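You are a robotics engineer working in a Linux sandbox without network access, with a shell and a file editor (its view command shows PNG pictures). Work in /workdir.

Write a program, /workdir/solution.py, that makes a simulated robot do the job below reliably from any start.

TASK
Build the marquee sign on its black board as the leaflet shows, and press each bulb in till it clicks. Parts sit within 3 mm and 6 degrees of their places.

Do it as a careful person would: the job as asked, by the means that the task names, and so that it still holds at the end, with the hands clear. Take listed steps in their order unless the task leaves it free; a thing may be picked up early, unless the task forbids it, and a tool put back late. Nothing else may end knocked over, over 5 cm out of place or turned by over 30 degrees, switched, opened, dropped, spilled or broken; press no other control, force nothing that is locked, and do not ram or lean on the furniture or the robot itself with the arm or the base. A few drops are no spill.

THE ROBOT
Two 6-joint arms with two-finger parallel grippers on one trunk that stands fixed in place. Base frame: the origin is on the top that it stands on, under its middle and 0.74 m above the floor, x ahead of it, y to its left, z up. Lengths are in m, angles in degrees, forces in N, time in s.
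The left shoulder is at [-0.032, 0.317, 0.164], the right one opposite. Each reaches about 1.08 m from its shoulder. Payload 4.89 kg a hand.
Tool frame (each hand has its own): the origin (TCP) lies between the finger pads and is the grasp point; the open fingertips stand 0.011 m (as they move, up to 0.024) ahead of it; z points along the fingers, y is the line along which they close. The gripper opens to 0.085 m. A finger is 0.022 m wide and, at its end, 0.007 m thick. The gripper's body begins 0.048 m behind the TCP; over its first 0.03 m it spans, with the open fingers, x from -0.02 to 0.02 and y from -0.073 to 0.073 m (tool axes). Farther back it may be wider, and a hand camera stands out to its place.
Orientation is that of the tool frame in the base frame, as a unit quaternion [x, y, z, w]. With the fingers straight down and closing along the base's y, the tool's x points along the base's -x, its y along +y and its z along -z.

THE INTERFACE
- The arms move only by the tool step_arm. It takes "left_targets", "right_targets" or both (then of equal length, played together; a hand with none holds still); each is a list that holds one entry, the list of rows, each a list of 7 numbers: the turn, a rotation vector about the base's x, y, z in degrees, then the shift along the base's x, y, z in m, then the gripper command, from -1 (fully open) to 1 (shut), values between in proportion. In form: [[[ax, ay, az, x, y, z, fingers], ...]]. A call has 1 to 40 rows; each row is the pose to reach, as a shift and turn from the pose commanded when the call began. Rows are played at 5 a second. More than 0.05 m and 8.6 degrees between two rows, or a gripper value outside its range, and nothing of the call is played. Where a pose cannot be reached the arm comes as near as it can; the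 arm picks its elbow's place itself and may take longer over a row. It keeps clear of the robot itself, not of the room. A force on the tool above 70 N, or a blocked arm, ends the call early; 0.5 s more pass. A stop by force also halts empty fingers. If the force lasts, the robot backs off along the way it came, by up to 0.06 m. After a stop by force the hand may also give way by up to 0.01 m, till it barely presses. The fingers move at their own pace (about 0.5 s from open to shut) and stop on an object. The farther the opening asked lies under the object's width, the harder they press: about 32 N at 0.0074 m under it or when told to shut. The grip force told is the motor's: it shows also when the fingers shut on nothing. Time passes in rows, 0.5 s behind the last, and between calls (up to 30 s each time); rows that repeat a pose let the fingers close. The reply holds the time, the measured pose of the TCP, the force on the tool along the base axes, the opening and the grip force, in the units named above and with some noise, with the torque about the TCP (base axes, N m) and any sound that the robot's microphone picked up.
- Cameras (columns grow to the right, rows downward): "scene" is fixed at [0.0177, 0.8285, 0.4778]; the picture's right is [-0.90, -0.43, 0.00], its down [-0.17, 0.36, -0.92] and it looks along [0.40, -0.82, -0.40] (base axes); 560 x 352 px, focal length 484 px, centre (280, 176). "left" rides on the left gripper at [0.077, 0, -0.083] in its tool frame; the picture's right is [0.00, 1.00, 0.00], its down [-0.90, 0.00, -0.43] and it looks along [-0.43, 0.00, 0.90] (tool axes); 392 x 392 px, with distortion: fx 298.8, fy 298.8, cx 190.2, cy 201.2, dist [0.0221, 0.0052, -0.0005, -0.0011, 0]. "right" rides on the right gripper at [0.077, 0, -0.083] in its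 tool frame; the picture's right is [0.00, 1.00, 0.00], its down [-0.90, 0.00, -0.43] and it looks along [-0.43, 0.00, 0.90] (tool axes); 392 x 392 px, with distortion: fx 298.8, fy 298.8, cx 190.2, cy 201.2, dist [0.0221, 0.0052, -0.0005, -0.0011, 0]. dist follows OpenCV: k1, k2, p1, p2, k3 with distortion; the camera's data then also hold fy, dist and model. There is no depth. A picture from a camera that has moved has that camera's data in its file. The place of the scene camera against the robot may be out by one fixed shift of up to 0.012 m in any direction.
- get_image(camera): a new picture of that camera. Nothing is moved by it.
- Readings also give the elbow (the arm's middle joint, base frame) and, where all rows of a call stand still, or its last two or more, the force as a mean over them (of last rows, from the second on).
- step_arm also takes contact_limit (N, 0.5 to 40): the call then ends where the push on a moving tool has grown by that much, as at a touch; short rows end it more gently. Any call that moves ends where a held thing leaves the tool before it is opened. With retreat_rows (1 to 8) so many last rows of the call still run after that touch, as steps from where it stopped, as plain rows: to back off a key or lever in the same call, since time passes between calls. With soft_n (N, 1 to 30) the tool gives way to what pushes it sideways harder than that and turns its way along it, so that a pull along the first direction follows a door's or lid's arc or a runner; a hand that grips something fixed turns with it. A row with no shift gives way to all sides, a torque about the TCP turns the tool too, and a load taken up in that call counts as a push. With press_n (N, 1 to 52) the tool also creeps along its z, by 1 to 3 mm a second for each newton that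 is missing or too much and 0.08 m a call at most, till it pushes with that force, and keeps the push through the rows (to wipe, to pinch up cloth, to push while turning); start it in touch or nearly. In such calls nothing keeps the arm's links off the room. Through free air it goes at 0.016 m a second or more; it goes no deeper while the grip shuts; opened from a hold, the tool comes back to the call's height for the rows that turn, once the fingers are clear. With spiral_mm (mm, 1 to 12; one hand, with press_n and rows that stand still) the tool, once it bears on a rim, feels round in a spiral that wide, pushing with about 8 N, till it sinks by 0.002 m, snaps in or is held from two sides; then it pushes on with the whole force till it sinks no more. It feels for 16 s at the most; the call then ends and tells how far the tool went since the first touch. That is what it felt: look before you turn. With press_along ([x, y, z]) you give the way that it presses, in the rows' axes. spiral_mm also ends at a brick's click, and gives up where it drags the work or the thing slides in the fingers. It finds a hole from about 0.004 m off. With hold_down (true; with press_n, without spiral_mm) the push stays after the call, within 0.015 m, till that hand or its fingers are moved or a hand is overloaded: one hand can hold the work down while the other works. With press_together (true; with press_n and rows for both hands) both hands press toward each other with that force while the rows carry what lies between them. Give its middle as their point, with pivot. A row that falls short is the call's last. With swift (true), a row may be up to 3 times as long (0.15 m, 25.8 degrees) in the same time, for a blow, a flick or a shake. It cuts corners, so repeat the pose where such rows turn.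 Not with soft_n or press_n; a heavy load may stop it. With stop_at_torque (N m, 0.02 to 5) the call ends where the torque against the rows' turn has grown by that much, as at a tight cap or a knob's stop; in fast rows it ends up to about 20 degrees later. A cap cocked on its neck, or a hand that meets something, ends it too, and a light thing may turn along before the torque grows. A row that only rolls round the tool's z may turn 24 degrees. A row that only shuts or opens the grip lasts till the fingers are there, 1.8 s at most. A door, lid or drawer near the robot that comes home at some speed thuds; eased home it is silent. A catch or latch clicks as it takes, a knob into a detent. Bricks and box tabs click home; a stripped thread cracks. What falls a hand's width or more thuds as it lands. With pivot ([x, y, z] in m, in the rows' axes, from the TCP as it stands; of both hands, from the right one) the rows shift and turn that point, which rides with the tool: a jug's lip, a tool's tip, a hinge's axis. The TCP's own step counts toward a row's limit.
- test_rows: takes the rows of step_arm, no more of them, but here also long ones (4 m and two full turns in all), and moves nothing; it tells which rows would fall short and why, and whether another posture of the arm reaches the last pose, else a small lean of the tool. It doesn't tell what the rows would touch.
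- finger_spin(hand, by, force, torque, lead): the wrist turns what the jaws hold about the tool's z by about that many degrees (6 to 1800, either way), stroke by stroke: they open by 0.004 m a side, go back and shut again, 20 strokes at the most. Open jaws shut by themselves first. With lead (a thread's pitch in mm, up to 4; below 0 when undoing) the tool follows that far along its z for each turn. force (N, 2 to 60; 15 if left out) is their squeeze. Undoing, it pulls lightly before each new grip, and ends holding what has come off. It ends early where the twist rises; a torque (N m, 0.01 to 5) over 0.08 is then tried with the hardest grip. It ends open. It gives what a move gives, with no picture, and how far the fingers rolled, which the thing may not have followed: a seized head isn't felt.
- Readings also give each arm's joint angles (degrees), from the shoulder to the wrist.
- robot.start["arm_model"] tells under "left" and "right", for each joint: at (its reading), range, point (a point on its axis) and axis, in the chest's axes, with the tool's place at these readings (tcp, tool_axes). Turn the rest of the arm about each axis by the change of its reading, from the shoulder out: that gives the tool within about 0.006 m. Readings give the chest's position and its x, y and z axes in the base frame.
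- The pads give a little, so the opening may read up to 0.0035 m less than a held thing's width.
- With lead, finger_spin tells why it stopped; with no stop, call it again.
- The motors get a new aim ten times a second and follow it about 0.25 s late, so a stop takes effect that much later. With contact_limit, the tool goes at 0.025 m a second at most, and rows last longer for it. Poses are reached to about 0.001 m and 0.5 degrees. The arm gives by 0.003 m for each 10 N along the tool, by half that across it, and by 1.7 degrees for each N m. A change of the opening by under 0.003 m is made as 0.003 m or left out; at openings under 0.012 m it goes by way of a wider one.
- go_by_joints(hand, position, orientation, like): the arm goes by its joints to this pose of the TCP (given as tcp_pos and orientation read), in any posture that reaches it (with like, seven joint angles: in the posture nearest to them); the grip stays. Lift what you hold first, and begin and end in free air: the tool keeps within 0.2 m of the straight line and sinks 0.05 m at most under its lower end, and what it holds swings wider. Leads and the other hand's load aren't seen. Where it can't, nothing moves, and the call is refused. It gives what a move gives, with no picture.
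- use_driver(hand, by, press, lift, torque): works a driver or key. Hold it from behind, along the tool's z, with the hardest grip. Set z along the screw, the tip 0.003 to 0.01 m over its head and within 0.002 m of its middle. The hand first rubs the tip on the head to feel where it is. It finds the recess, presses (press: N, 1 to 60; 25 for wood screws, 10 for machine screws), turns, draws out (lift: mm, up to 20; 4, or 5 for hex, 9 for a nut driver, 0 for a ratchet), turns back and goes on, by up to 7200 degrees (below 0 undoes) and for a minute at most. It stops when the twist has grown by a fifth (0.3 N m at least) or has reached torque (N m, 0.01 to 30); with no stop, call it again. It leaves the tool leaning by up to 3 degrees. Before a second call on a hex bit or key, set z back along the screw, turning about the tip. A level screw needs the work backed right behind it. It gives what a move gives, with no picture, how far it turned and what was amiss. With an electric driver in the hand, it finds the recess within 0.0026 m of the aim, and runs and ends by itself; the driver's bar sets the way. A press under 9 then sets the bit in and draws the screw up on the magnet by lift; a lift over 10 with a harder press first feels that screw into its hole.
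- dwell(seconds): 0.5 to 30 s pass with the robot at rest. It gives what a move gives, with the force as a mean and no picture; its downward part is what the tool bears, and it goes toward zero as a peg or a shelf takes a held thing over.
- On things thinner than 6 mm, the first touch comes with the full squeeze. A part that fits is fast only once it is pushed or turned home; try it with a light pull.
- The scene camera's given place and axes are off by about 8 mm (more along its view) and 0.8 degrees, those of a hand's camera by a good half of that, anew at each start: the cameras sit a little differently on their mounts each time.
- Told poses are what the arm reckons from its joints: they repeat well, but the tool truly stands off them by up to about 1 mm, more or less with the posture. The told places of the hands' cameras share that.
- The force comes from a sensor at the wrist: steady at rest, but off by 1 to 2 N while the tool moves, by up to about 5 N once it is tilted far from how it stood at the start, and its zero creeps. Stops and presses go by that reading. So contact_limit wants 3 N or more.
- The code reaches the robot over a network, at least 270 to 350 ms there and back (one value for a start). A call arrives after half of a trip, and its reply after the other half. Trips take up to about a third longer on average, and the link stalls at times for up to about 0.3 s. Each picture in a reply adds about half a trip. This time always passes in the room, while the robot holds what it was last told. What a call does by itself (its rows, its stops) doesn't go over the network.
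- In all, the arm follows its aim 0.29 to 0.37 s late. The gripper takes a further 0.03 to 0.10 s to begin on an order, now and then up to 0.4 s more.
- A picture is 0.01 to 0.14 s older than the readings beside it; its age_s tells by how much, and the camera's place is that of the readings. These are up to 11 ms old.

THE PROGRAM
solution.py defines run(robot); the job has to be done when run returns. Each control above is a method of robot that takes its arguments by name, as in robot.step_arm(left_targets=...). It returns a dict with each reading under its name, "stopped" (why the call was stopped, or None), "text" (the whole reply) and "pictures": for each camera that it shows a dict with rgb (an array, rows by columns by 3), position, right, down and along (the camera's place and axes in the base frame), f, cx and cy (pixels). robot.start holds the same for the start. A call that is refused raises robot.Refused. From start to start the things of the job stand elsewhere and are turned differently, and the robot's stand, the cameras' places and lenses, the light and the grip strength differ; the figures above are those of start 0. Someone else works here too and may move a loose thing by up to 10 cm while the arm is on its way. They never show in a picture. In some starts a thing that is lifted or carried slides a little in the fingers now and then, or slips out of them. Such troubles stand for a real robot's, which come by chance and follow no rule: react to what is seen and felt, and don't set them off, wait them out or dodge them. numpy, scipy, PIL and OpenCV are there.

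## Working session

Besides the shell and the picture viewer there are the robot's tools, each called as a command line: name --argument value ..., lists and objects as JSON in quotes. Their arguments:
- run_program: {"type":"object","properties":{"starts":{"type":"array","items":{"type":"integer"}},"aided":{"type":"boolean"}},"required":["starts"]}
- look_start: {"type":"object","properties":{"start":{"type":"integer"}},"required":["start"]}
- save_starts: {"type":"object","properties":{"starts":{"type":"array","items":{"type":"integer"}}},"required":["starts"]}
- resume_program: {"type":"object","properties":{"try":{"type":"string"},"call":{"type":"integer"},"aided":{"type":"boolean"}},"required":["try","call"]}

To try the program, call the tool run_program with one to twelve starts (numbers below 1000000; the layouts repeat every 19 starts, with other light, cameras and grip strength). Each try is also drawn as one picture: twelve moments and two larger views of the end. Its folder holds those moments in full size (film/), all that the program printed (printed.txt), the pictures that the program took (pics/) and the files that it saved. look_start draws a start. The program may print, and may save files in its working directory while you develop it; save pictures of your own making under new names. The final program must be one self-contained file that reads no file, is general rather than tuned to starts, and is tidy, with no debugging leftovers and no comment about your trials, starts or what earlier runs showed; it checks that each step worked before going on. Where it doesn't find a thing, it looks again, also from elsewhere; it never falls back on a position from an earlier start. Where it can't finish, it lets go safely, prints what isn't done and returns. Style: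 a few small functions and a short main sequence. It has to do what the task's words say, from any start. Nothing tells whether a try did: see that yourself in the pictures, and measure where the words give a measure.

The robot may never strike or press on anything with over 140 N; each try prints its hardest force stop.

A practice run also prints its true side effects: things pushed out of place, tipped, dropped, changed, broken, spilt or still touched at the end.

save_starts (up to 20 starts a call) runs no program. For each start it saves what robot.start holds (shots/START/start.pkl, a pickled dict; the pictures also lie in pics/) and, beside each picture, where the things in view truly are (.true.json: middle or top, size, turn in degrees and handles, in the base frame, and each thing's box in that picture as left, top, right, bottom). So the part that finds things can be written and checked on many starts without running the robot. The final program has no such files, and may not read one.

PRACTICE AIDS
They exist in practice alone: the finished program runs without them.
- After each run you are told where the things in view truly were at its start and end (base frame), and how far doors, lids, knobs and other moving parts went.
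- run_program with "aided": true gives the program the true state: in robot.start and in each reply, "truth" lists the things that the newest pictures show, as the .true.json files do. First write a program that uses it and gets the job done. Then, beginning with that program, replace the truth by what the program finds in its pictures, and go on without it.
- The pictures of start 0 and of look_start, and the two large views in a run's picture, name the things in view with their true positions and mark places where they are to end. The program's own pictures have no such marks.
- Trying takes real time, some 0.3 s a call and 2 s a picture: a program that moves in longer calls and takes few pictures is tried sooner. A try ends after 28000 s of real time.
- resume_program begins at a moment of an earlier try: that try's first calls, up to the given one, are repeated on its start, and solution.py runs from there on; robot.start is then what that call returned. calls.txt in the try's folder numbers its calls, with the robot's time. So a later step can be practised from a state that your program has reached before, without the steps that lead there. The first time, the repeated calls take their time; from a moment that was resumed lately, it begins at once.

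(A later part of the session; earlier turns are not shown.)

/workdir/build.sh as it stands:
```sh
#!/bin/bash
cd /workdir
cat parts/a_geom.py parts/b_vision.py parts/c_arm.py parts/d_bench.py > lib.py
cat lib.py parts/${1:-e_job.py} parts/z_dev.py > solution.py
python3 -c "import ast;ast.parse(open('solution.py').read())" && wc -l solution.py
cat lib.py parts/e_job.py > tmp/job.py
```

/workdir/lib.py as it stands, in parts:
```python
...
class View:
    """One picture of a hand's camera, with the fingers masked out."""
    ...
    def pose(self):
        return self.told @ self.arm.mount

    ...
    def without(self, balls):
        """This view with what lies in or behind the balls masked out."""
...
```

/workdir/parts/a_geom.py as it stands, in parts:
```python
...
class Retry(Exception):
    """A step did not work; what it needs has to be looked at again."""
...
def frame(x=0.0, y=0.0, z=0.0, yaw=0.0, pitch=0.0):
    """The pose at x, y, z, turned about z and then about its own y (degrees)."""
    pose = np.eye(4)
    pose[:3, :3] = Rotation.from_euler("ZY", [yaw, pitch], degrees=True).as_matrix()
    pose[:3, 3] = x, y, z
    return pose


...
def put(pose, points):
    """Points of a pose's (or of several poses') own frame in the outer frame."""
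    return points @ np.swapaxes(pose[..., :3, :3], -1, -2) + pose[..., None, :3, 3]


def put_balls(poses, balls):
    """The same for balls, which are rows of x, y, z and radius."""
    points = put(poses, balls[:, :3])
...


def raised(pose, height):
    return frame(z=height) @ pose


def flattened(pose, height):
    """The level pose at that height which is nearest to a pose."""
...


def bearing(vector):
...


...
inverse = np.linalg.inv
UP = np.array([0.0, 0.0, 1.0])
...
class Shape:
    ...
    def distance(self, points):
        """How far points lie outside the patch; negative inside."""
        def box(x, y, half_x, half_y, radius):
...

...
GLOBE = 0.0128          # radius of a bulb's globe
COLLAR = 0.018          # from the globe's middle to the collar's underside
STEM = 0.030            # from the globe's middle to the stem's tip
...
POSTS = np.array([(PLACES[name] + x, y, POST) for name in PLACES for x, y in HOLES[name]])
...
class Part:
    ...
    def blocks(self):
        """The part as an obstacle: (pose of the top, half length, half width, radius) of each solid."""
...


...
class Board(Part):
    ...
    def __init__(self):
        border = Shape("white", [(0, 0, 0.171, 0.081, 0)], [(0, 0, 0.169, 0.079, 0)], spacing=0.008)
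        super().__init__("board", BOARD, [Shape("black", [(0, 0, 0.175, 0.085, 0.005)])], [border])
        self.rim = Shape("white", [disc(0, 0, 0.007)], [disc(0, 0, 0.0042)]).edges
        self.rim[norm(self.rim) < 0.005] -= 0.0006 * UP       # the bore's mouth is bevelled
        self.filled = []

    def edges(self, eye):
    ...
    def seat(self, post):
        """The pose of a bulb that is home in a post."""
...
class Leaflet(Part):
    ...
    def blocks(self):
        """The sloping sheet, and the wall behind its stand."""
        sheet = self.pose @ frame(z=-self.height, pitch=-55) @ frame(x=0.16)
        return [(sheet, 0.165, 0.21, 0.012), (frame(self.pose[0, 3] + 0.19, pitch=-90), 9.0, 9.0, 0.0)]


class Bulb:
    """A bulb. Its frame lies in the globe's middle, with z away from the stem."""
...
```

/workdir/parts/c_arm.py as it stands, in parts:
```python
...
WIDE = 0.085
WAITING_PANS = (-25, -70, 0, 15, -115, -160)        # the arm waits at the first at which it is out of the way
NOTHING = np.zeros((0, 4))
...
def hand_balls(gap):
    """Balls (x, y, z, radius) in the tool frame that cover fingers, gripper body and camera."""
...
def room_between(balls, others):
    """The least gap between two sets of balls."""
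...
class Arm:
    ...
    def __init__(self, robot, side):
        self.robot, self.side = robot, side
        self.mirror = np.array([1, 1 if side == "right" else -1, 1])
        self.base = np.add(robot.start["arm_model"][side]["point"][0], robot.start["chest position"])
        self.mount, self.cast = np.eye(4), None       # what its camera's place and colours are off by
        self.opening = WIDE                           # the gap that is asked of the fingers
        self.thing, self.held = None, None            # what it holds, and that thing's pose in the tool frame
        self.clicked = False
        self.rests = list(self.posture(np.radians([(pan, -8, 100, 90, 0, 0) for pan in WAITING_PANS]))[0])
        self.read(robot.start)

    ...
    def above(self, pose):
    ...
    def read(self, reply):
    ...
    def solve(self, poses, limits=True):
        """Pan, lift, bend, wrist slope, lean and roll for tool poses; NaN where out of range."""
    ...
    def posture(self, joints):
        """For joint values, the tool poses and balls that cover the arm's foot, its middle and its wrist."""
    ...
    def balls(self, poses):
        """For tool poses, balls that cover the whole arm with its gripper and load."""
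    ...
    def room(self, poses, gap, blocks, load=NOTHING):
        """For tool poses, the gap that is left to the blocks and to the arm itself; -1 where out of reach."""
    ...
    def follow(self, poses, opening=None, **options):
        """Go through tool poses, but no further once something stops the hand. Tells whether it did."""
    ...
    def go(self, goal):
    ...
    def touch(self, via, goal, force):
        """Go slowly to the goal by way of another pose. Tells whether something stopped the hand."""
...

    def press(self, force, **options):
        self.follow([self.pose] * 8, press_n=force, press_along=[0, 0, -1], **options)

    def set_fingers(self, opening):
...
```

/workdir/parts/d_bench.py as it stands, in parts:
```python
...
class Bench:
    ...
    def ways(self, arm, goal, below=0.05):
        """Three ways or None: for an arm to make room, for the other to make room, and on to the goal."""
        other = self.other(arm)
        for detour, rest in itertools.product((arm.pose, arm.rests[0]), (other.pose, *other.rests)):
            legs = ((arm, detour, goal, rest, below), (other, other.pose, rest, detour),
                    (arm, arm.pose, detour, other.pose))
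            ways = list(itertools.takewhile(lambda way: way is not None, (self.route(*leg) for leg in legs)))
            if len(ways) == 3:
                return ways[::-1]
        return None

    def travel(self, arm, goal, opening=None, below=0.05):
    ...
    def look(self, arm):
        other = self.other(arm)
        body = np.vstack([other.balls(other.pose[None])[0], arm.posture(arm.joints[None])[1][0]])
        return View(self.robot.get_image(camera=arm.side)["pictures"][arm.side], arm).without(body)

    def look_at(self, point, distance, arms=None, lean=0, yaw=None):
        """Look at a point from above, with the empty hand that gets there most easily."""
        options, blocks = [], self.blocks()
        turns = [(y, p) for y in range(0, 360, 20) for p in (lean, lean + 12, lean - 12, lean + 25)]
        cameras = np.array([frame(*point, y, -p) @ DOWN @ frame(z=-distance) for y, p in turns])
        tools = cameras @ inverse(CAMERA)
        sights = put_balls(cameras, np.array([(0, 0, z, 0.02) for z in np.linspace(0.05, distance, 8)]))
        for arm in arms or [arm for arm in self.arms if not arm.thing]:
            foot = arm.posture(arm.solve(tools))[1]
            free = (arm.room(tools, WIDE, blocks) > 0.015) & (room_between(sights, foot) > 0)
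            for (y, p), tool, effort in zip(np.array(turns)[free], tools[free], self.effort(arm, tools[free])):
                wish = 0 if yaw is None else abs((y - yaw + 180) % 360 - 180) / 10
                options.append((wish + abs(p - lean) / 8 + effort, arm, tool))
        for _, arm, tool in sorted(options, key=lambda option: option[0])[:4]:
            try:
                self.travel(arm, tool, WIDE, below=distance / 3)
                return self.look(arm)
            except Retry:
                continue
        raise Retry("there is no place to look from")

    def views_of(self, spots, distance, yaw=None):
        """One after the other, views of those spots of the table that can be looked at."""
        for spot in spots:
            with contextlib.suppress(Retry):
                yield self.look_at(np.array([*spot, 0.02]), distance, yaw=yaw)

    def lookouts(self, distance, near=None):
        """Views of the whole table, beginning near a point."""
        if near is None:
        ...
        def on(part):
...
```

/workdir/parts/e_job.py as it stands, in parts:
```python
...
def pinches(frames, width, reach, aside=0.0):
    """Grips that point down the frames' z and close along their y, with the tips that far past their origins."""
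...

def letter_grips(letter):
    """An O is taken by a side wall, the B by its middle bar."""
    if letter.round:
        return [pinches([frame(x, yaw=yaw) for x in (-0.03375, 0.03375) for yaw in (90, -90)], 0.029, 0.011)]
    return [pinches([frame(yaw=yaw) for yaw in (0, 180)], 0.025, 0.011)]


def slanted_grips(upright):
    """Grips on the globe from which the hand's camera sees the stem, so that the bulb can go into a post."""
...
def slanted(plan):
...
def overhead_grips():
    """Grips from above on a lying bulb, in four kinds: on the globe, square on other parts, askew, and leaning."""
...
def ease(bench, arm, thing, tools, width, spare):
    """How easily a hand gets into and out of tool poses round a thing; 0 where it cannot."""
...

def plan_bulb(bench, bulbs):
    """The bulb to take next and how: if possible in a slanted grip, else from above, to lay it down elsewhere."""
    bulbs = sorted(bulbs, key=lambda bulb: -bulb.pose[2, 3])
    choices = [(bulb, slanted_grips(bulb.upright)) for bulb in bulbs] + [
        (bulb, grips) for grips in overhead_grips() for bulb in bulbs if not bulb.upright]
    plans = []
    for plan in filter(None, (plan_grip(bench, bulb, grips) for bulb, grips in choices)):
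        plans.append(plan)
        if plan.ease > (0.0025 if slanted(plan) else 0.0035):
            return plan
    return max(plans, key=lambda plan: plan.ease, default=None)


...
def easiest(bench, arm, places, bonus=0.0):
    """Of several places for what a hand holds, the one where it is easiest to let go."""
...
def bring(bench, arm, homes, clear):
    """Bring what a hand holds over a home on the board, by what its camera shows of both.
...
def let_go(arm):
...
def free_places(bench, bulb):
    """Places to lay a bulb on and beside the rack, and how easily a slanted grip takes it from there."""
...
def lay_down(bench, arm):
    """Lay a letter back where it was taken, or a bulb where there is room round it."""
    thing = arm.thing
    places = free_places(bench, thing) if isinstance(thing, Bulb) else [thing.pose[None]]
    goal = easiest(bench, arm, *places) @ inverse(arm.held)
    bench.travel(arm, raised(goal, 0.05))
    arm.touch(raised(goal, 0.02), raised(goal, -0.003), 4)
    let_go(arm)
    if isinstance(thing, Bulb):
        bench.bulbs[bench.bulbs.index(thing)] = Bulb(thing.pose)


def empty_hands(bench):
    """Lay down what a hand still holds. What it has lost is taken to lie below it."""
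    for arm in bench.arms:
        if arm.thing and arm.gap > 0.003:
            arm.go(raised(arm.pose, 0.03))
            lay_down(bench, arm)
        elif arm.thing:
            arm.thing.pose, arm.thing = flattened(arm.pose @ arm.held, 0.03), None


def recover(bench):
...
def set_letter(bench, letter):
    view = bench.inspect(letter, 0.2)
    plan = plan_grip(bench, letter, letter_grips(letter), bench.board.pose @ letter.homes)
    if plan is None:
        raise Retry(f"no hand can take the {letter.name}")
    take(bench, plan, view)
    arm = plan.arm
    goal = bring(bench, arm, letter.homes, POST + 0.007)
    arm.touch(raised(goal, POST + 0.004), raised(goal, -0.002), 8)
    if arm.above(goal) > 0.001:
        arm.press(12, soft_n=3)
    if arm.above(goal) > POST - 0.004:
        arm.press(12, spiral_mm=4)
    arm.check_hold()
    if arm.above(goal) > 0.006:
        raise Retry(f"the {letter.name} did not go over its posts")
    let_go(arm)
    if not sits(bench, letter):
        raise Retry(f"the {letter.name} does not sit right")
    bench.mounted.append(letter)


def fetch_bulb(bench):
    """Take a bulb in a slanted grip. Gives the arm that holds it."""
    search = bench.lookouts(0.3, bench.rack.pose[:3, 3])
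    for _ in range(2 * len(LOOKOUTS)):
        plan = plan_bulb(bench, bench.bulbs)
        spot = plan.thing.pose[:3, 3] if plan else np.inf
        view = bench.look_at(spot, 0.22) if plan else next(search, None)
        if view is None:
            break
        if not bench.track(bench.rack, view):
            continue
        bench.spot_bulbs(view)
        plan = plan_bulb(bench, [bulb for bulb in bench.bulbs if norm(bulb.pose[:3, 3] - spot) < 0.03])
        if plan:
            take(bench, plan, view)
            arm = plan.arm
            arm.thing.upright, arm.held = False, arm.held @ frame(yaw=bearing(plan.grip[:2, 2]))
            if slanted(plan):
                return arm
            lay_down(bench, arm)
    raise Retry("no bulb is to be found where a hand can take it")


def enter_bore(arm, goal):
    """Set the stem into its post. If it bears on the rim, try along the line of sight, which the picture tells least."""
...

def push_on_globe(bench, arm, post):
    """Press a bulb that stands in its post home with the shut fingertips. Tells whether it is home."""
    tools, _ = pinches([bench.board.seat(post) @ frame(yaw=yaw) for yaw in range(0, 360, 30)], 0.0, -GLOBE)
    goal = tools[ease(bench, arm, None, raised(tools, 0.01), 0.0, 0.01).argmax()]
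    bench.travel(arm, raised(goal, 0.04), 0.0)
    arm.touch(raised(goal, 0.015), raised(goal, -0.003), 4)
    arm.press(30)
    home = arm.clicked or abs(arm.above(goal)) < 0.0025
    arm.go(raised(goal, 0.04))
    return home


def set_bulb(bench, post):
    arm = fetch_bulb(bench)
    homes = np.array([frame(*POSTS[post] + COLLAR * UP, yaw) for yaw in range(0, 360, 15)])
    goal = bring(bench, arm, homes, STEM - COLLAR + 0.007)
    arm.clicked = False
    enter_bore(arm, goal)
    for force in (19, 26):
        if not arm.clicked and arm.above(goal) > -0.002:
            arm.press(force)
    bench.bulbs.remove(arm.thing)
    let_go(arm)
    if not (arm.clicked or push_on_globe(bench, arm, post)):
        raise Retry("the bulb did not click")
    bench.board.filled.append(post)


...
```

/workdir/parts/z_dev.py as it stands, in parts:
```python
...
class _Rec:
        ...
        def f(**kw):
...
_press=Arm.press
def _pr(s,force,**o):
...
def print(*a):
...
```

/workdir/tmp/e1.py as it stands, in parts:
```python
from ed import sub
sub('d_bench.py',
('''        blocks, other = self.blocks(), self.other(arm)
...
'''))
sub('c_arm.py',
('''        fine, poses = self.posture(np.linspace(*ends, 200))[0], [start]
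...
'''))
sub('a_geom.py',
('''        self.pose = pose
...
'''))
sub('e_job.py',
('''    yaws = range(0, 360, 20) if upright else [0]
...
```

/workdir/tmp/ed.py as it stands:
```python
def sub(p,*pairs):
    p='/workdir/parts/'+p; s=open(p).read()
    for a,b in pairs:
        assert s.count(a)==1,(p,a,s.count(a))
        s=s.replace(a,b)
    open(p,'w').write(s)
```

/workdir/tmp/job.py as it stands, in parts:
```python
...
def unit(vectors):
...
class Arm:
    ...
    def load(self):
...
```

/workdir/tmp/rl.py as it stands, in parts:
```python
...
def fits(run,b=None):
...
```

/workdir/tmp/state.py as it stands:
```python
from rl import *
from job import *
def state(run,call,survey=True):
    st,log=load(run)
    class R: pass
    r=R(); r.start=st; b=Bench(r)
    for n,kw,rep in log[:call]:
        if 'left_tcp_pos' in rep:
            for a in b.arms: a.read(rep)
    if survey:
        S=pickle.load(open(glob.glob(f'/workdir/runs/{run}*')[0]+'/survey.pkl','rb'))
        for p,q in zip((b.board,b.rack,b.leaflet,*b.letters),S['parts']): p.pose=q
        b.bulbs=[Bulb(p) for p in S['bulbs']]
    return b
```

View /workdir/tmp/v.png

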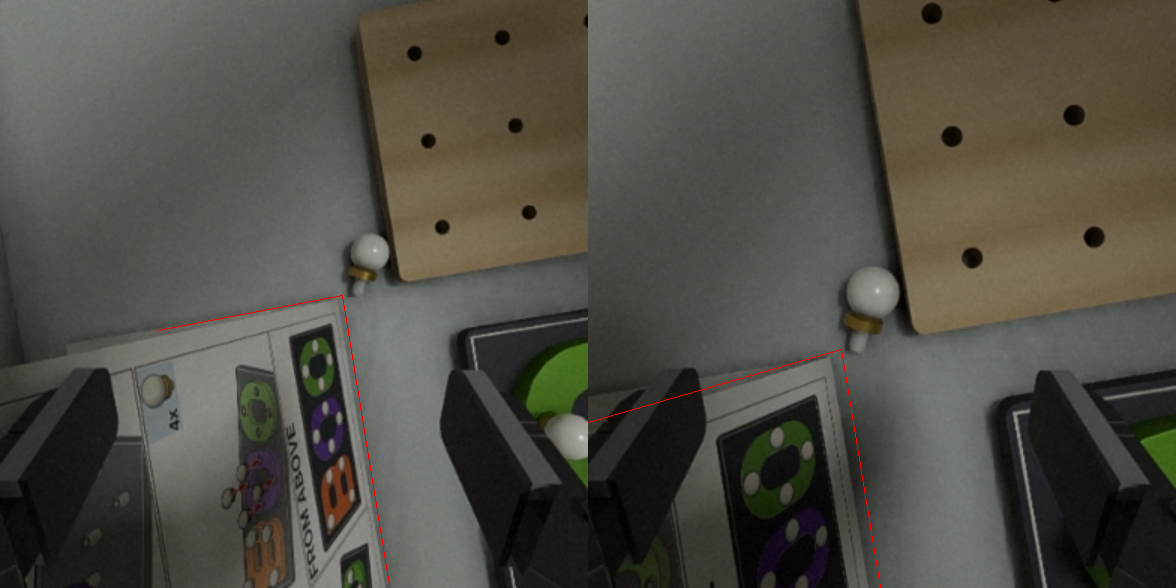

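```bash
cd /workdir/tmp; cat > depth.py <<'E'
from rl import *
from job import *
rows=[]
for run in sys.argv[1:]:
    st,log=load(run); F=pickle.load(open(glob.glob(f'/workdir/runs/{run}*')[0]+'/fits.pkl','rb'))
    for i,(n,kw,rep) in enumerate(log):
        if n=='step_arm' and kw.get('press_n',0)>=12 and 'snap' in str(rep.get('heard')):
            s='left' if 'left_targets' in kw else 'right'
            R=Rotation.from_quat(rep[s+'_orientation']).as_matrix()
            if abs(R[2,2]+0.82)>0.06: continue
            a=unit(R[:2,2]); j=i
            while 'press_n' in log[j][1]: j-=1
            p0=np.array(log[j][2][s+'_tcp_pos']); F0=np.array(log[j][2][s+'_contact_force']); p1=np.array(rep[s+'_tcp_pos']); F1=np.array(rep[s+'_contact_force'])
            t=[f for f in F if f[1]=='take' and f[0]<i][-1][0]
            fs=[f for f in F if f[1]=='bring' and f[2]=='bulb' and t<f[0]<=i]
            mv=sum((f[4]-f[3])[:3,3] for f in fs)
            rows.append(((mv[:2]@a)*1e3,mv[2]*1e3,((p0-p1)[:2]@a)*1e3,(F1-F0)[:2]@a))
    rows_=np.array(rows); print(run,len(rows),rows_[-11:,0].round(1),rows_[-11:,2].round(1))
rows=np.array(rows); print(rows.mean(0),rows.std(0)); print(np.corrcoef(rows.T))
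E
python3 depth.py 013_start29 014_start102 014_start103 014_start104 014_start105
```

```text
013_start29 11 [ 0.3 -0.7 -0.7  1.1  0.1 -1.   0.3 -0.4 -0.8 -0.4 -0.1] [-0.   0.6  0.6 -0.8  0.3  0.5 -0.4  0.3  0.3  0.9  0.5]
014_start102 23 [-0.6 -0.1 -0.6  0.4 -0.2 -0.9 -2.5 -0.5 -0.3 -1.3 -0.4] [ 0.5 -0.2  0.2  0.1  0.3  0.4  0.1  0.4 -0.2  0.2 -0.4]
014_start103 35 [ 0.8  0.3 -0.9 -0.4  0.7 -0.4 -1.5 -1.3 -0.3 -0.1 -0.2] [-0.6  0.2  0.3  0.4  0.1  0.5  0.4 -0.1  0.2 -0.   0. ]
014_start104 46 [ 1.7 -0.1 -1.4 -0.  -0.9 -1.9 -1.3 -1.5  0.4 -0.2  1. ] [ 0.8  0.7  0.1  1.1  1.1 -0.4 -0.3  0.4 -0.3 -0.7  0.5]
014_start105 57 [ 0.2  1.2  0.2  0.5 -0.3 -0.8 -1.7 -0.6 -0.9 -0.4 -1.5] [ 0.1  0.4  0.9  0.4 -0.3  0.7  0.4  0.6  0.6  0.7  0.5]
[-0.3086 -0.5522  0.2531  0.3549] [0.8955 0.7632 0.4273 1.7625]
[[ 1.      0.236  -0.0636  0.1948]
 [ 0.236   1.      0.1358  0.1635]
 [-0.0636  0.1358  1.      0.4238]
 [ 0.1948  0.1635  0.4238  1.    ]]
```

```bash
cd /workdir/tmp; cat > dbg4.py <<'E'
from state import *
np.set_printoptions(precision=4,suppress=True,linewidth=160)
b=state('014_start101',56); L,R=b.arms
o=b.letters[0]; o.pose=b.board.pose@o.homes[0]; b.mounted=[o]
u=b.letters[1]
for lean in (0,-15,15,-30,30):
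  for name,spots in (('side',[frame(x,yaw=y) for x in (-0.03375,0.03375) for y in (90,-90)]),('end',[frame(0,y,yaw=t) for y in (-0.0485,0.0485) for t in (0,180)])):
    P,w=pinches([s@frame(z=-0.005,pitch=lean) for s in spots],0.029,0.006)
    for A in (L,R):
        T=u.pose@P
        e=ease(b,A,u,T,w,0.012); eh=np.max([ease(b,A,u,b.board.pose@h@P,w,0.012) for h in u.homes],0)
        print(lean,name,A.side,e,eh,[b.ways(A,t@frame(z=-0.045)) is not None for t in T], A.room(T,w,[]) if lean==0 else '')
E
python3 dbg4.py
```

```text
0 side left [0. 0. 0. 0.] [0.0048 0.0049 0.0049 0.0048] [True, True, False, False] [-1. -1. -1. -1.]
0 side right [0.0054 0.0054 0.0054 0.0055] [0.0047 0.0046 0.0046 0.0047] [False, False, False, False] [0.0929 0.067  0.0934 0.0682]
0 end left [0. 0. 0. 0.] [0.0058 0.0059 0.0059 0.0058] [True, True, True, True] [-1. -1. -1. -1.]
0 end right [0.     0.     0.0054 0.0055] [0.0057 0.0056 0.0056 0.0057] [False, False, False, False] [-1.    -1.     0.094  0.094]
-15 side left [0. 0. 0. 0.] [0.0043 0.0044 0.0044 0.0043] [True, True, False, True] 
-15 side right [0.     0.0055 0.     0.0055] [0.0042 0.0041 0.0041 0.0042] [False, False, False, False] 
-15 end left [0. 0. 0. 0.] [0.0055 0.0055 0.0055 0.0055] [True, False, False, False] 
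-15 end right [0.     0.     0.0054 0.0055] [0.0053 0.0053 0.0053 0.0053] [False, False, False, False] 
15 side left [0. 0. 0. 0.] [0.0043 0.0044 0.0044 0.0043] [True, True, True, False] 
15 side right [0.0054 0.     0.0054 0.    ] [0.0042 0.0041 0.0041 0.0042] [False, False, False, False] 
15 end left [0. 0. 0. 0.] [0.0055 0.0055 0.0055 0.0055] [False, True, False, True] 
15 end right [0.     0.     0.0054 0.0055] [0.0054 0.0053 0.0053 0.0054] [False, False, False, False] 
-30 side left [0. 0. 0. 0.] [0.004  0.0041 0.0041 0.004 ] [True, True, False, True] 
-30 side right [0.     0.0055 0.     0.0055] [0.0039 0.0038 0.0038 0.0039] [False, True, False, False] 
-30 end left [0.0056 0.     0.     0.    ] [0.0047 0.0048 0.0048 0.0047] [True, False, False, False] 
-30 end right [0.     0.     0.     0.0055] [0.0046 0.0046 0.0046 0.0046] [False, False, False, False] 
30 side left [0. 0. 0. 0.] [0.004  0.0041 0.0041 0.004 ] [True, True, False, True] 
30 side right [0.0054 0.     0.0054 0.    ] [0.0039 0.0038 0.0038 0.0039] [True, False, False, False] 
30 end left [0.     0.0059 0.     0.0059] [0.0048 0.0048 0.0048 0.0048] [False, True, False, True] 
30 end right [0.     0.     0.0054 0.    ] [0.0047 0.0046 0.0046 0.0047] [False, False, False, False] 
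```

```bash
cd /workdir/tmp; cat > dbg4.py <<'E'
from state import *
np.set_printoptions(precision=4,suppress=True,linewidth=160)
b=state('014_start101',56); L,R=b.arms
print(b.robot.start['arm_model']['left']['range'])
o=b.letters[0]; o.pose=b.board.pose@o.homes[0]; b.mounted=[o]
u=b.letters[1]
(P,w),=letter_grips(u); T=u.pose@P
j=L.solve(T,limits=False); print(np.degrees(j)); _,foot,mid,wr=L.posture(j); print(room_between(wr,foot), room_between(put_balls(T,hand_balls(w)),np.concatenate([foot,mid],1)))
for pan in range(-165,166,15):
    rest=L.posture(np.radians([(pan,-8,100,90,0,0)]))[0]
    print(pan,room_between(R.balls(T),L.balls(rest)[0]),room_between(R.balls(raised(T,0.045)),L.balls(rest)[0]),L.room(rest,WIDE,b.blocks()))
E
python3 dbg4.py; cat own.py | head -30
```

```text
[[-170.0, 170.0], [-95.0, 112.0], [0.0, 0.0], [2.0, 164.0], [-66.0, 273.0], [-170.0, 170.0], [-175.0, 175.0]]
[[ -50.9443  -46.7954  163.0583   90.4253   -0.6134 -120.5921]
 [ -50.9443  -46.7954  163.0583   90.4253   -0.6134   59.4079]
 [      nan       nan       nan       nan       nan       nan]
 [      nan       nan       nan       nan       nan       nan]]
[-0.0001 -0.0001     nan     nan] [0.0239 0.0181    nan    nan]
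-165 [ 0.0411  0.0526 -0.0118 -0.0094] [ 0.04    0.0481 -0.0132 -0.0091] [0.093]
-150 [ 0.0009  0.0352 -0.0403 -0.0094] [-0.0006  0.032  -0.0424 -0.0096] [0.093]
-135 [-0.0354 -0.0049 -0.0637 -0.0314] [-0.038  -0.0062 -0.0677 -0.0327] [0.093]
-120 [-0.0506 -0.0405 -0.0628 -0.0574] [-0.0541 -0.0427 -0.0663 -0.0598] [0.093]
-105 [-0.0648 -0.0648 -0.0764 -0.0764] [-0.0576 -0.0576 -0.0808 -0.0808] [0.093]
-90 [-0.0644 -0.0644 -0.0942 -0.0942] [-0.067  -0.067  -0.0864 -0.0864] [0.093]
-75 [-0.0636 -0.0636 -0.0746 -0.0746] [-0.0634 -0.0634 -0.0759 -0.0759] [0.093]
-60 [-0.0535 -0.0535 -0.0801 -0.0801] [-0.0491 -0.0491 -0.0814 -0.0814] [0.093]
-45 [-0.0214 -0.0214 -0.0835 -0.0835] [-0.0158 -0.0158 -0.076  -0.076 ] [0.093]
-30 [ 0.0147  0.0147 -0.0475 -0.0475] [ 0.0204  0.0204 -0.0414 -0.0414] [0.093]
-15 [ 0.0505  0.0505 -0.0121 -0.0121] [ 0.0524  0.0524 -0.0148 -0.0148] [0.093]
0 [ 0.0526  0.0526 -0.0094 -0.0094] [ 0.0429  0.0429 -0.0091 -0.0091] [0.093]
15 [ 0.0526  0.0526 -0.0094 -0.0094] [ 0.0375  0.0375 -0.0091 -0.0091] [0.093]
30 [ 0.0195  0.0195 -0.0094 -0.0094] [ 0.0178  0.0178 -0.0091 -0.0091] [0.093]
45 [-0.0531 -0.0531 -0.021  -0.021 ] [-0.0546 -0.0546 -0.0267 -0.0267] [0.093]
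60 [-0.086 -0.086 -0.071 -0.071] [-0.0829 -0.0829 -0.0704 -0.0704] [0.093]
75 [-0.0733 -0.0733 -0.0688 -0.0688] [-0.0737 -0.0737 -0.074  -0.074 ] [0.0203]
90 [ 0.0134  0.0134 -0.0288 -0.0288] [ 0.0124  0.0124 -0.0298 -0.0298] [-0.0576]
105 [ 0.0526  0.0526 -0.0094 -0.0094] [ 0.0527  0.0527 -0.0091 -0.0091] [-0.0091]
120 [ 0.0526  0.0526 -0.0094 -0.0094] [ 0.0527  0.0527 -0.0091 -0.0091] [0.0552]
135 [ 0.0526  0.0526 -0.0094 -0.0094] [ 0.0527  0.0527 -0.0091 -0.0091] [0.093]
150 [ 0.0526  0.0526 -0.0094 -0.0094] [ 0.0527  0.0527 -0.0091 -0.0091] [0.093]
165 [ 0.0526  0.0526 -0.0094 -0.0094] [ 0.0527  0.0527 -0.0091 -0.0091] [0.093]
from rl import *
from lib import *
out=[]
for run in sys.argv[1:]:
    st,log=load(run)
    class R: pass
    r=R(); r.start=st; b=Bench(r)
    for i,(n,kw,rep) in enumerate(log):
        if n=='step_arm':
            a=b.arms['right_targets' in kw]; a.read(rep)
            _,foot,mid,wr=a.posture(a.joints[None]); hand=put_balls(a.pose[None],hand_balls(a.gap))
            def rb(x,y):
                d=norm(x[0,:,None,:3]-y[0,None,:,:3])-x[0,:,None,3]-y[0,None,:,3]; k=np.unravel_index(d.argmin(),d.shape); return round(d.min(),4),tuple(int(q) for q in k)
            out.append((min(rb(wr,foot)[0],rb(hand,foot)[0]),run,i,rb(wr,foot),rb(hand,foot),rb(hand,mid)[0],np.degrees(a.joints).round(),'SHORT' if 'short' in rep['text'] else ''))
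out.sort(key=lambda o:o[0])
for o in out[:14]+[o for o in out[14:] if o[-1]]: print(*[str(x).replace('np.float64','') for x in o[1:]])
```

```bash
cd /workdir/tmp; cat > e2.py <<'E'
from ed import sub
sub('c_arm.py',('(-25, -70, 0, 15, -115, -160) ','(-25, -70, 0, 15, -115, -166) '),
('''    def press(self, force, **options):
        self.follow([self.pose] * 8, press_n=force, press_along=[0, 0, -1], **options)
''','''    def press(self, force, over=None, **options):
        """Press downward, where the hand is or over another pose."""
        aim = self.pose if over is None else raised(over, self.above(over))
        self.follow([aim] * 8, press_n=force, press_along=[0, 0, -1], **options)
'''))
sub('a_geom.py',('(sheet, 0.165, 0.21, 0.012)','(sheet, 0.165, 0.21, 0.006)'),
('''        self.filled = []
''','''        self.filled = []      # the posts to which a bulb has been brought
'''))
sub('d_bench.py',('''        other = self.other(arm)
        body = np.vstack([other.balls(other.pose[None])[0], arm.posture(arm.joints[None])[1][0]])
        return View(self.robot.get_image(camera=arm.side)["pictures"][arm.side], arm).without(body)
''','''        return View(self.robot.get_image(camera=arm.side)["pictures"][arm.side], arm)
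'''),
('''            try:
                self.travel(arm, tool, WIDE, below=distance / 3)
                return self.look(arm)
            except Retry:
                continue
''','''            with contextlib.suppress(Retry):
                self.travel(arm, tool, WIDE, below=distance / 3)
                other, foot = self.other(arm), arm.posture(arm.joints[None])[1][0]
                return self.look(arm).without(np.vstack([other.balls(other.pose[None])[0], foot]))
'''))
sub('e_job.py',
('''def letter_grips(letter):
    """An O is taken by a side wall, the B by its middle bar."""
    if letter.round:
        return [pinches([frame(x, yaw=yaw) for x in (-0.03375, 0.03375) for yaw in (90, -90)], 0.029, 0.011)]
    return [pinches([frame(yaw=yaw) for yaw in (0, 180)], 0.025, 0.011)]
''','''def letter_grips(letter):
    """Grips on an O's side walls or on the B's middle bar, in two kinds: upright and leaning."""
    spots = [frame(x, yaw=90) for x in (-0.03375, 0.03375)] if letter.round else [frame()]
    return [[pinches([spot @ frame(0, 0, -0.005, yaw, lean) for spot in spots for yaw in (0, 180) for lean in leans],
                     0.029 if letter.round else 0.025, 0.006)] for leans in ((0,), (-28, -14, 14, 28))]
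'''),
('''def plan_bulb(bench, bulbs):
    """The bulb to take next and how: if possible in a slanted grip, else from above, to lay it down elsewhere."""
    bulbs = sorted(bulbs, key=lambda bulb: -bulb.pose[2, 3])
    choices = [(bulb, slanted_grips(bulb.upright)) for bulb in bulbs] + [
        (bulb, grips) for grips in overhead_grips() for bulb in bulbs if not bulb.upright]
    plans = []
    for plan in filter(None, (plan_grip(bench, bulb, grips) for bulb, grips in choices)):
        plans.append(plan)
        if plan.ease > (0.0025 if slanted(plan) else 0.0035):
            return plan
    return max(plans, key=lambda plan: plan.ease, default=None)
''','''def choose(bench, choices, homes=()):
    """Of things with a kind of grips each, the plan for the first that is easy enough, else for the easiest."""
    plans = []
    for plan in filter(None, (plan_grip(bench, thing, grips, homes) for thing, grips in choices)):
        if plan.ease > (0.0025 if slanted(plan) else 0.0035):
            return plan
        plans.append(plan)
    return max(plans, key=lambda plan: plan.ease, default=None)


def plan_bulb(bench, bulbs):
    """The bulb to take next and how: if possible in a slanted grip, else from above, to lay it down elsewhere."""
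    bulbs = sorted(bulbs, key=lambda bulb: -bulb.pose[2, 3])
    return choose(bench, [(bulb, slanted_grips(bulb.upright)) for bulb in bulbs]
                  + [(bulb, grips) for grips in overhead_grips() for bulb in bulbs if not bulb.upright])
'''),
('''    plan = plan_grip(bench, letter, letter_grips(letter), bench.board.pose @ letter.homes)
''','''    plan = choose(bench, [(letter, grips) for grips in letter_grips(letter)], bench.board.pose @ letter.homes)
'''),
('''    goal = easiest(bench, arm, *places) @ inverse(arm.held)
    bench.travel(arm, raised(goal, 0.05))
    arm.touch(raised(goal, 0.02), raised(goal, -0.003), 4)
''','''    goal = easiest(bench, arm, raised(places, 0.003), bonus) @ inverse(arm.held)
    bench.travel(arm, raised(goal, 0.05))
    arm.touch(raised(goal, 0.017), raised(goal, -0.006), 4)
'''),
('''    places = free_places(bench, thing) if isinstance(thing, Bulb) else [thing.pose[None]]
''','''    places, bonus = free_places(bench, thing) if isinstance(thing, Bulb) else (thing.pose[None], 0.0)
'''),
('''        elif arm.thing:
            arm.thing.pose, arm.thing = flattened(arm.pose @ arm.held, 0.03), None
''','''        elif arm.thing:
            bench.bulbs = [bulb for bulb in bench.bulbs if bulb is not arm.thing]
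            arm.thing.pose, arm.thing = flattened(arm.pose @ arm.held, 0.03), None
'''),
('''        plan = plan_bulb(bench, bench.bulbs)
        spot =''','''        strays = [bulb for bulb in bench.bulbs if bench.board.covers(bulb.pose[:3, 3])]
        plan = plan_bulb(bench, strays) or plan_bulb(bench, bench.bulbs)
        spot ='''),
('''def push_on_globe(bench, arm, post):
    """Press a bulb that stands in its post home with the shut fingertips. Tells whether it is home."""
    tools, _ = pinches([bench.board.seat(post) @ frame(yaw=yaw) for yaw in range(0, 360, 30)], 0.0, -GLOBE)
    goal = tools[ease(bench, arm, None, raised(tools, 0.01), 0.0, 0.01).argmax()]
    bench.travel(arm, raised(goal, 0.04), 0.0)
    arm.touch(raised(goal, 0.015), raised(goal, -0.003), 4)
    arm.press(30)
    home = arm.clicked or abs(arm.above(goal)) < 0.0025
    arm.go(raised(goal, 0.04))
    return home


def set_bulb(bench, post):
    arm = fetch_bulb(bench)
    homes = np.array([frame(*POSTS[post] + COLLAR * UP, yaw) for yaw in range(0, 360, 15)])
    goal = bring(bench, arm, homes, STEM - COLLAR + 0.007)
    arm.clicked = False
    enter_bore(arm, goal)
    for force in (19, 26):
        if not arm.clicked and arm.above(goal) > -0.002:
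            arm.press(force)
    bench.bulbs.remove(arm.thing)
    let_go(arm)
    if not (arm.clicked or push_on_globe(bench, arm, post)):
        raise Retry("the bulb did not click")
    bench.board.filled.append(post)
''','''def press_home(arm, goal, tries):
    """Press till the bulb clicks. A tilted one will not, so each try has a force and a step along the tool's x and y."""
    heading = frame(yaw=bearing(goal[:2, 1]) - 90)
    for force, x, y in tries:
        if not arm.clicked and arm.above(goal) > -0.002:
            arm.press(force, frame(*heading[:3, :2] @ (x, y)) @ goal)


def push_on_globe(bench, post):
    """Feel with the shut fingertips whether a bulb stands in a post, and if so, press it home."""
    tools, _ = pinches([bench.board.seat(post) @ frame(yaw=yaw) for yaw in range(0, 360, 30)], 0.0, -GLOBE)
    arm, goal = bench.approach(raised(tools, 0.04), 0.0)
    goal = raised(goal, -0.04)
    arm.clicked = False
    standing = arm.touch(raised(goal, 0.015), raised(goal, -0.004), 4)
    if standing and arm.above(goal) > 0.002:
        press_home(arm, goal, [(30, x, y) for x, y in 0.002 * np.array([(0, 0), (1, 0), (0, 1), (-1, 0), (0, -1)])])
    home = arm.clicked or arm.above(goal) < 0.002
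    arm.go(raised(goal, 0.04))
    if not home:
        raise Retry("the bulb does not go home")
    return standing


def set_bulb(bench, post):
    if post in bench.board.filled:
        if push_on_globe(bench, post):
            return
        bench.board.filled.remove(post)
    arm = fetch_bulb(bench)
    homes = np.array([frame(*POSTS[post] + COLLAR * UP, yaw) for yaw in range(0, 360, 15)])
    goal = bring(bench, arm, homes, STEM - COLLAR + 0.007)
    bench.board.filled.append(post)
    arm.clicked = False
    enter_bore(arm, goal)
    press_home(arm, goal, [(19, 0, 0), (23, 0, 0), (21, 0.0016, 0), (21, -0.0016, 0)])
    bench.bulbs.remove(arm.thing)
    let_go(arm)
    if not arm.clicked:
        raise Retry("the bulb did not click")
'''))
E
echo
```

```text
(no output)
```

```bash
cd /workdir/tmp; python3 - <<'E'
s=open('e2.py').read()
a=s.index("'''def press_home(arm, goal, tries):"); b=s.index("def set_bulb(bench, post):\n    if post in")
s=s[:a]+"""'''def press_home(arm, goal, tries):
    \"\"\"Press till the bulb clicks. A tilted one will not, so each try is a force with a step ahead and one aside.\"\"\"
    for force, ahead, aside in tries:
        if not arm.clicked:
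            arm.press(force, frame(*ahead * np.cross(goal[:3, 1], UP) + aside * goal[:3, 1]) @ goal)


def push_on_globe(bench, post):
    \"\"\"Feel with the shut fingertips whether a bulb stands in a post, and if so, press it home.\"\"\"
    bulb = Bulb(bench.board.seat(post))
    plan = plan_grip(bench, bulb, [pinches([frame(yaw=yaw) for yaw in range(0, 360, 30)], 0.0, -GLOBE - 0.01)])
    if plan is None:
        raise Retry("no hand can press the bulb")
    arm, goal = plan.arm, raised(bulb.pose @ plan.grip, -0.01)
    bench.travel(arm, raised(goal, 0.045), 0.0)
    arm.clicked = False
    standing = arm.touch(raised(goal, 0.015), raised(goal, -0.004), 4)
    if arm.above(goal) > 0.0015:
        press_home(arm, goal, [(30, 0, 0), (30, 0.002, 0), (30, 0, 0.002), (30, -0.002, 0), (30, 0, -0.002)])
    proud = arm.above(goal) > 0.0015 and not arm.clicked
    arm.go(raised(goal, 0.045))
    if proud:
        raise Retry("the bulb does not go home")
    return standing


"""+s[b:]
s+='''
sub('e_job.py',("""        if arm.above(goal) < 0.007:
            return
        arm.go(raised(aim, clear))
""","""        if -0.003 < arm.above(goal) < 0.007:
            return
        arm.go(raised(aim, clear))
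"""))
sub('a_geom.py',("""    def blocks(self):
        \\"\\"\\"The part as an obstacle""","""    def covers(self, point):
        return self.patches[0].distance(put(inverse(self.pose), point[None]))[0] < 0

    def blocks(self):
        \\"\\"\\"The part as an obstacle"""))
sub('d_bench.py',("""        def on(part):
            return part.patches[0].distance(put(inverse(part.pose), point[None]))[0] < 0
        return max([0.0] + [part.pose[2, 3] for part in (self.board, self.rack, *self.letters) if on(part)])
""","""        return max([0.0] + [part.pose[2, 3] for part in (self.board, self.rack, *self.letters) if part.covers(point)])
"""))
sub('z_dev.py',("lambda b,a,p:p","lambda b,p:p"),("def _pr(s,force,**o):","def _pr(s,force,over=None,**o):"),("_press(s,force,**o)","_press(s,force,over,**o)"))
'''
open('e2.py','w').write(s)
E
python3 e2.py && cd .. && ./build.sh && cd tmp && cat > lmap.py <<'E'
from state import *
import time
b=state('014_start101',56); L,R=b.arms
rng=np.random.default_rng(0); b.bulbs=[]
k=int(sys.argv[1]); u=b.letters[k]
for l in b.letters:
    if l is not u: l.pose=b.board.pose@l.homes[0]; b.mounted.append(l)
for x in np.arange(0.16,0.33,0.02):
    row=''
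    for y in np.arange(0.26,0.62,0.04):
        c=''
        for yaw in (0,45,90,135):
            u.pose=frame(x,y,0.03,yaw+180*rng.integers(2))
            if u.patches[0].distance(put(inverse(u.pose),L.base[None]))[0]<0.08: c+=' '; continue
            p=choose(b,[(u,g) for g in letter_grips(u)],b.board.pose@u.homes)
            c+='#' if p is None else (p.arm.side[0] if p.grip[2,2]<-0.99 else p.arm.side[0].upper())
        row+=c+'|'
    print(f'{x:.2f}',row,flush=True)
E
(python3 lmap.py 0 > m0.txt &  python3 lmap.py 1 > m1.txt; wait); cat m0.txt; echo; cat m1.txt
```

```text
1330 solution.py
0.16 rrrr| #rR|    |    |    |    |    |LL##|LLL#|
0.18 rrrr|rRrr|   R|    |    |    |L#  |LL##|LLL#|
0.20 rrrr|rrrr|rRRR|#  R|#   |LL# |LL##|LL##|LLLL|
0.22 rrrr|rrrr|rrrr|L#Rr|L##R|L##L|LL##|LL##|LLLL|
0.24 rrrr|rrrr|rrrr|L#rr|L#RL|LL#L|LLLL|LLLL|LLLL|
0.26 llll|rrrr|rrrr|LRRr|LLRL|LLLL|LLLL|LLLL|llll|
0.28 llll|llll|rrrr|LLRL|LLLL|LLLL|LLLL|llll|llll|
0.30 llll|llll|llll|LLLL|LLLL|LLLL|llll|llll|llll|
0.32 llll|llll|llll|llll|llll|llll|llll|llll|llll|

0.16 ####|####|    |    |    |    |    |####|####|
0.18 ####|####|####|    |    |    |####|####|####|
0.20 ####|####|####|####|## #|####|####|####|####|
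0.22 ####|####|####|####|####|####|####|####|####|
0.24 ####|####|####|####|####|####|####|####|####|
0.26 ####|####|####|####|####|####|####|####|####|
0.28 ####|####|####|####|####|####|####|####|####|
0.30 ####|####|####|####|####|####|####|####|####|
0.32 ####|####|####|####|####|####|####|####|####|
```

```bash
cd /workdir/tmp; sed -i 's/^for l in b.letters:/for l in b.letters[:k]:/' lmap.py; sed -i 's/^k=int(sys.argv\[1\]); u=b.letters\[k\]/k=int(sys.argv[1]); u=b.letters[k]; b.letters[2].pose=frame(0.45,0.55,0.03)/' lmap.py; time python3 lmap.py 1; grep -h "find purple\|find green\|find orange" ../runs/01[1-4]*/trace.txt | cut -c1-70 | sort -k3,3 | awk '{print $3,$5,$6,$7}' | tr '\n' ';'
```

```text
0.16 rrrr|rRrr|    |    |    |    |    |##LL|LLLL|
0.18 rrrr|rrrr|rRrr|    |    |    |##LL|##LL|LLLL|
0.20 rrrr|rrrr|rrrr|rRRr|RL #|##LL|##LL|LLLL|LlLL|
0.22 lrll|rrrr|rrrr|RRrr|RRL#|LLLL|LLLL|LLLL|lllL|
0.24 lrll|rrrl|rrrr|Rrrr|LLLL|LLLL|LLLL|LlLL|lllL|
0.26 llll|lrll|lrrl|Lrrr|LLLL|LLLL|llLL|lllL|llll|
0.28 llll|llll|llll|lrrl|lLLL|llLL|llll|llll|llll|
0.30 llll|llll|llll|llll|llLl|llll|llll|llll|llll|
0.32 llll|llll|llll|llll|llll|llll|llll|llll|llll|
green [0.3604 0.5192 0.0261];green [0.3718 0.4434 0.0263];green [0.418 0.5706 0.0261];green [0.4209 0.5008 0.0259];green [0.4418 0.5133 0.0225];green [0.442 0.5129 0.0227];green [0.442 0.5131 0.0233];green [0.4608 0.5307 0.0236];green [0.462 0.5299 0.0233];green [0.3336 0.3814 0.0264];orange [0.3952 0.3245 0.0285];orange [0.3957 0.3253 0.0293];orange [0.3958 0.324 0.0308];orange [0.3982 0.3429 0.0307];orange [0.4051 0.3501 0.0293];orange [0.4068 0.3502 0.0305];orange [0.4068 0.3916 0.0281];orange [0.4147 0.3365 0.0289];orange [0.4212 0.2944 0.0302];orange [0.3543 0.3907 0.0304];purple [0.2184 0.4343 0.0266];purple [0.2257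 0.2974 0.0252];purple [0.2307 0.4052 0.0261];purple [0.2357 0.318 0.0256];purple [0.2376 0.3175 0.0255];purple [0.2399 0.3227 0.0258];purple [0.24 0.3227 0.0264];purple [0.2407 0.3233 0.0258];purple [0.2598 0.3323 0.026;
real	2m33.053s
user	2m32.903s
sys	0m0.248s
```

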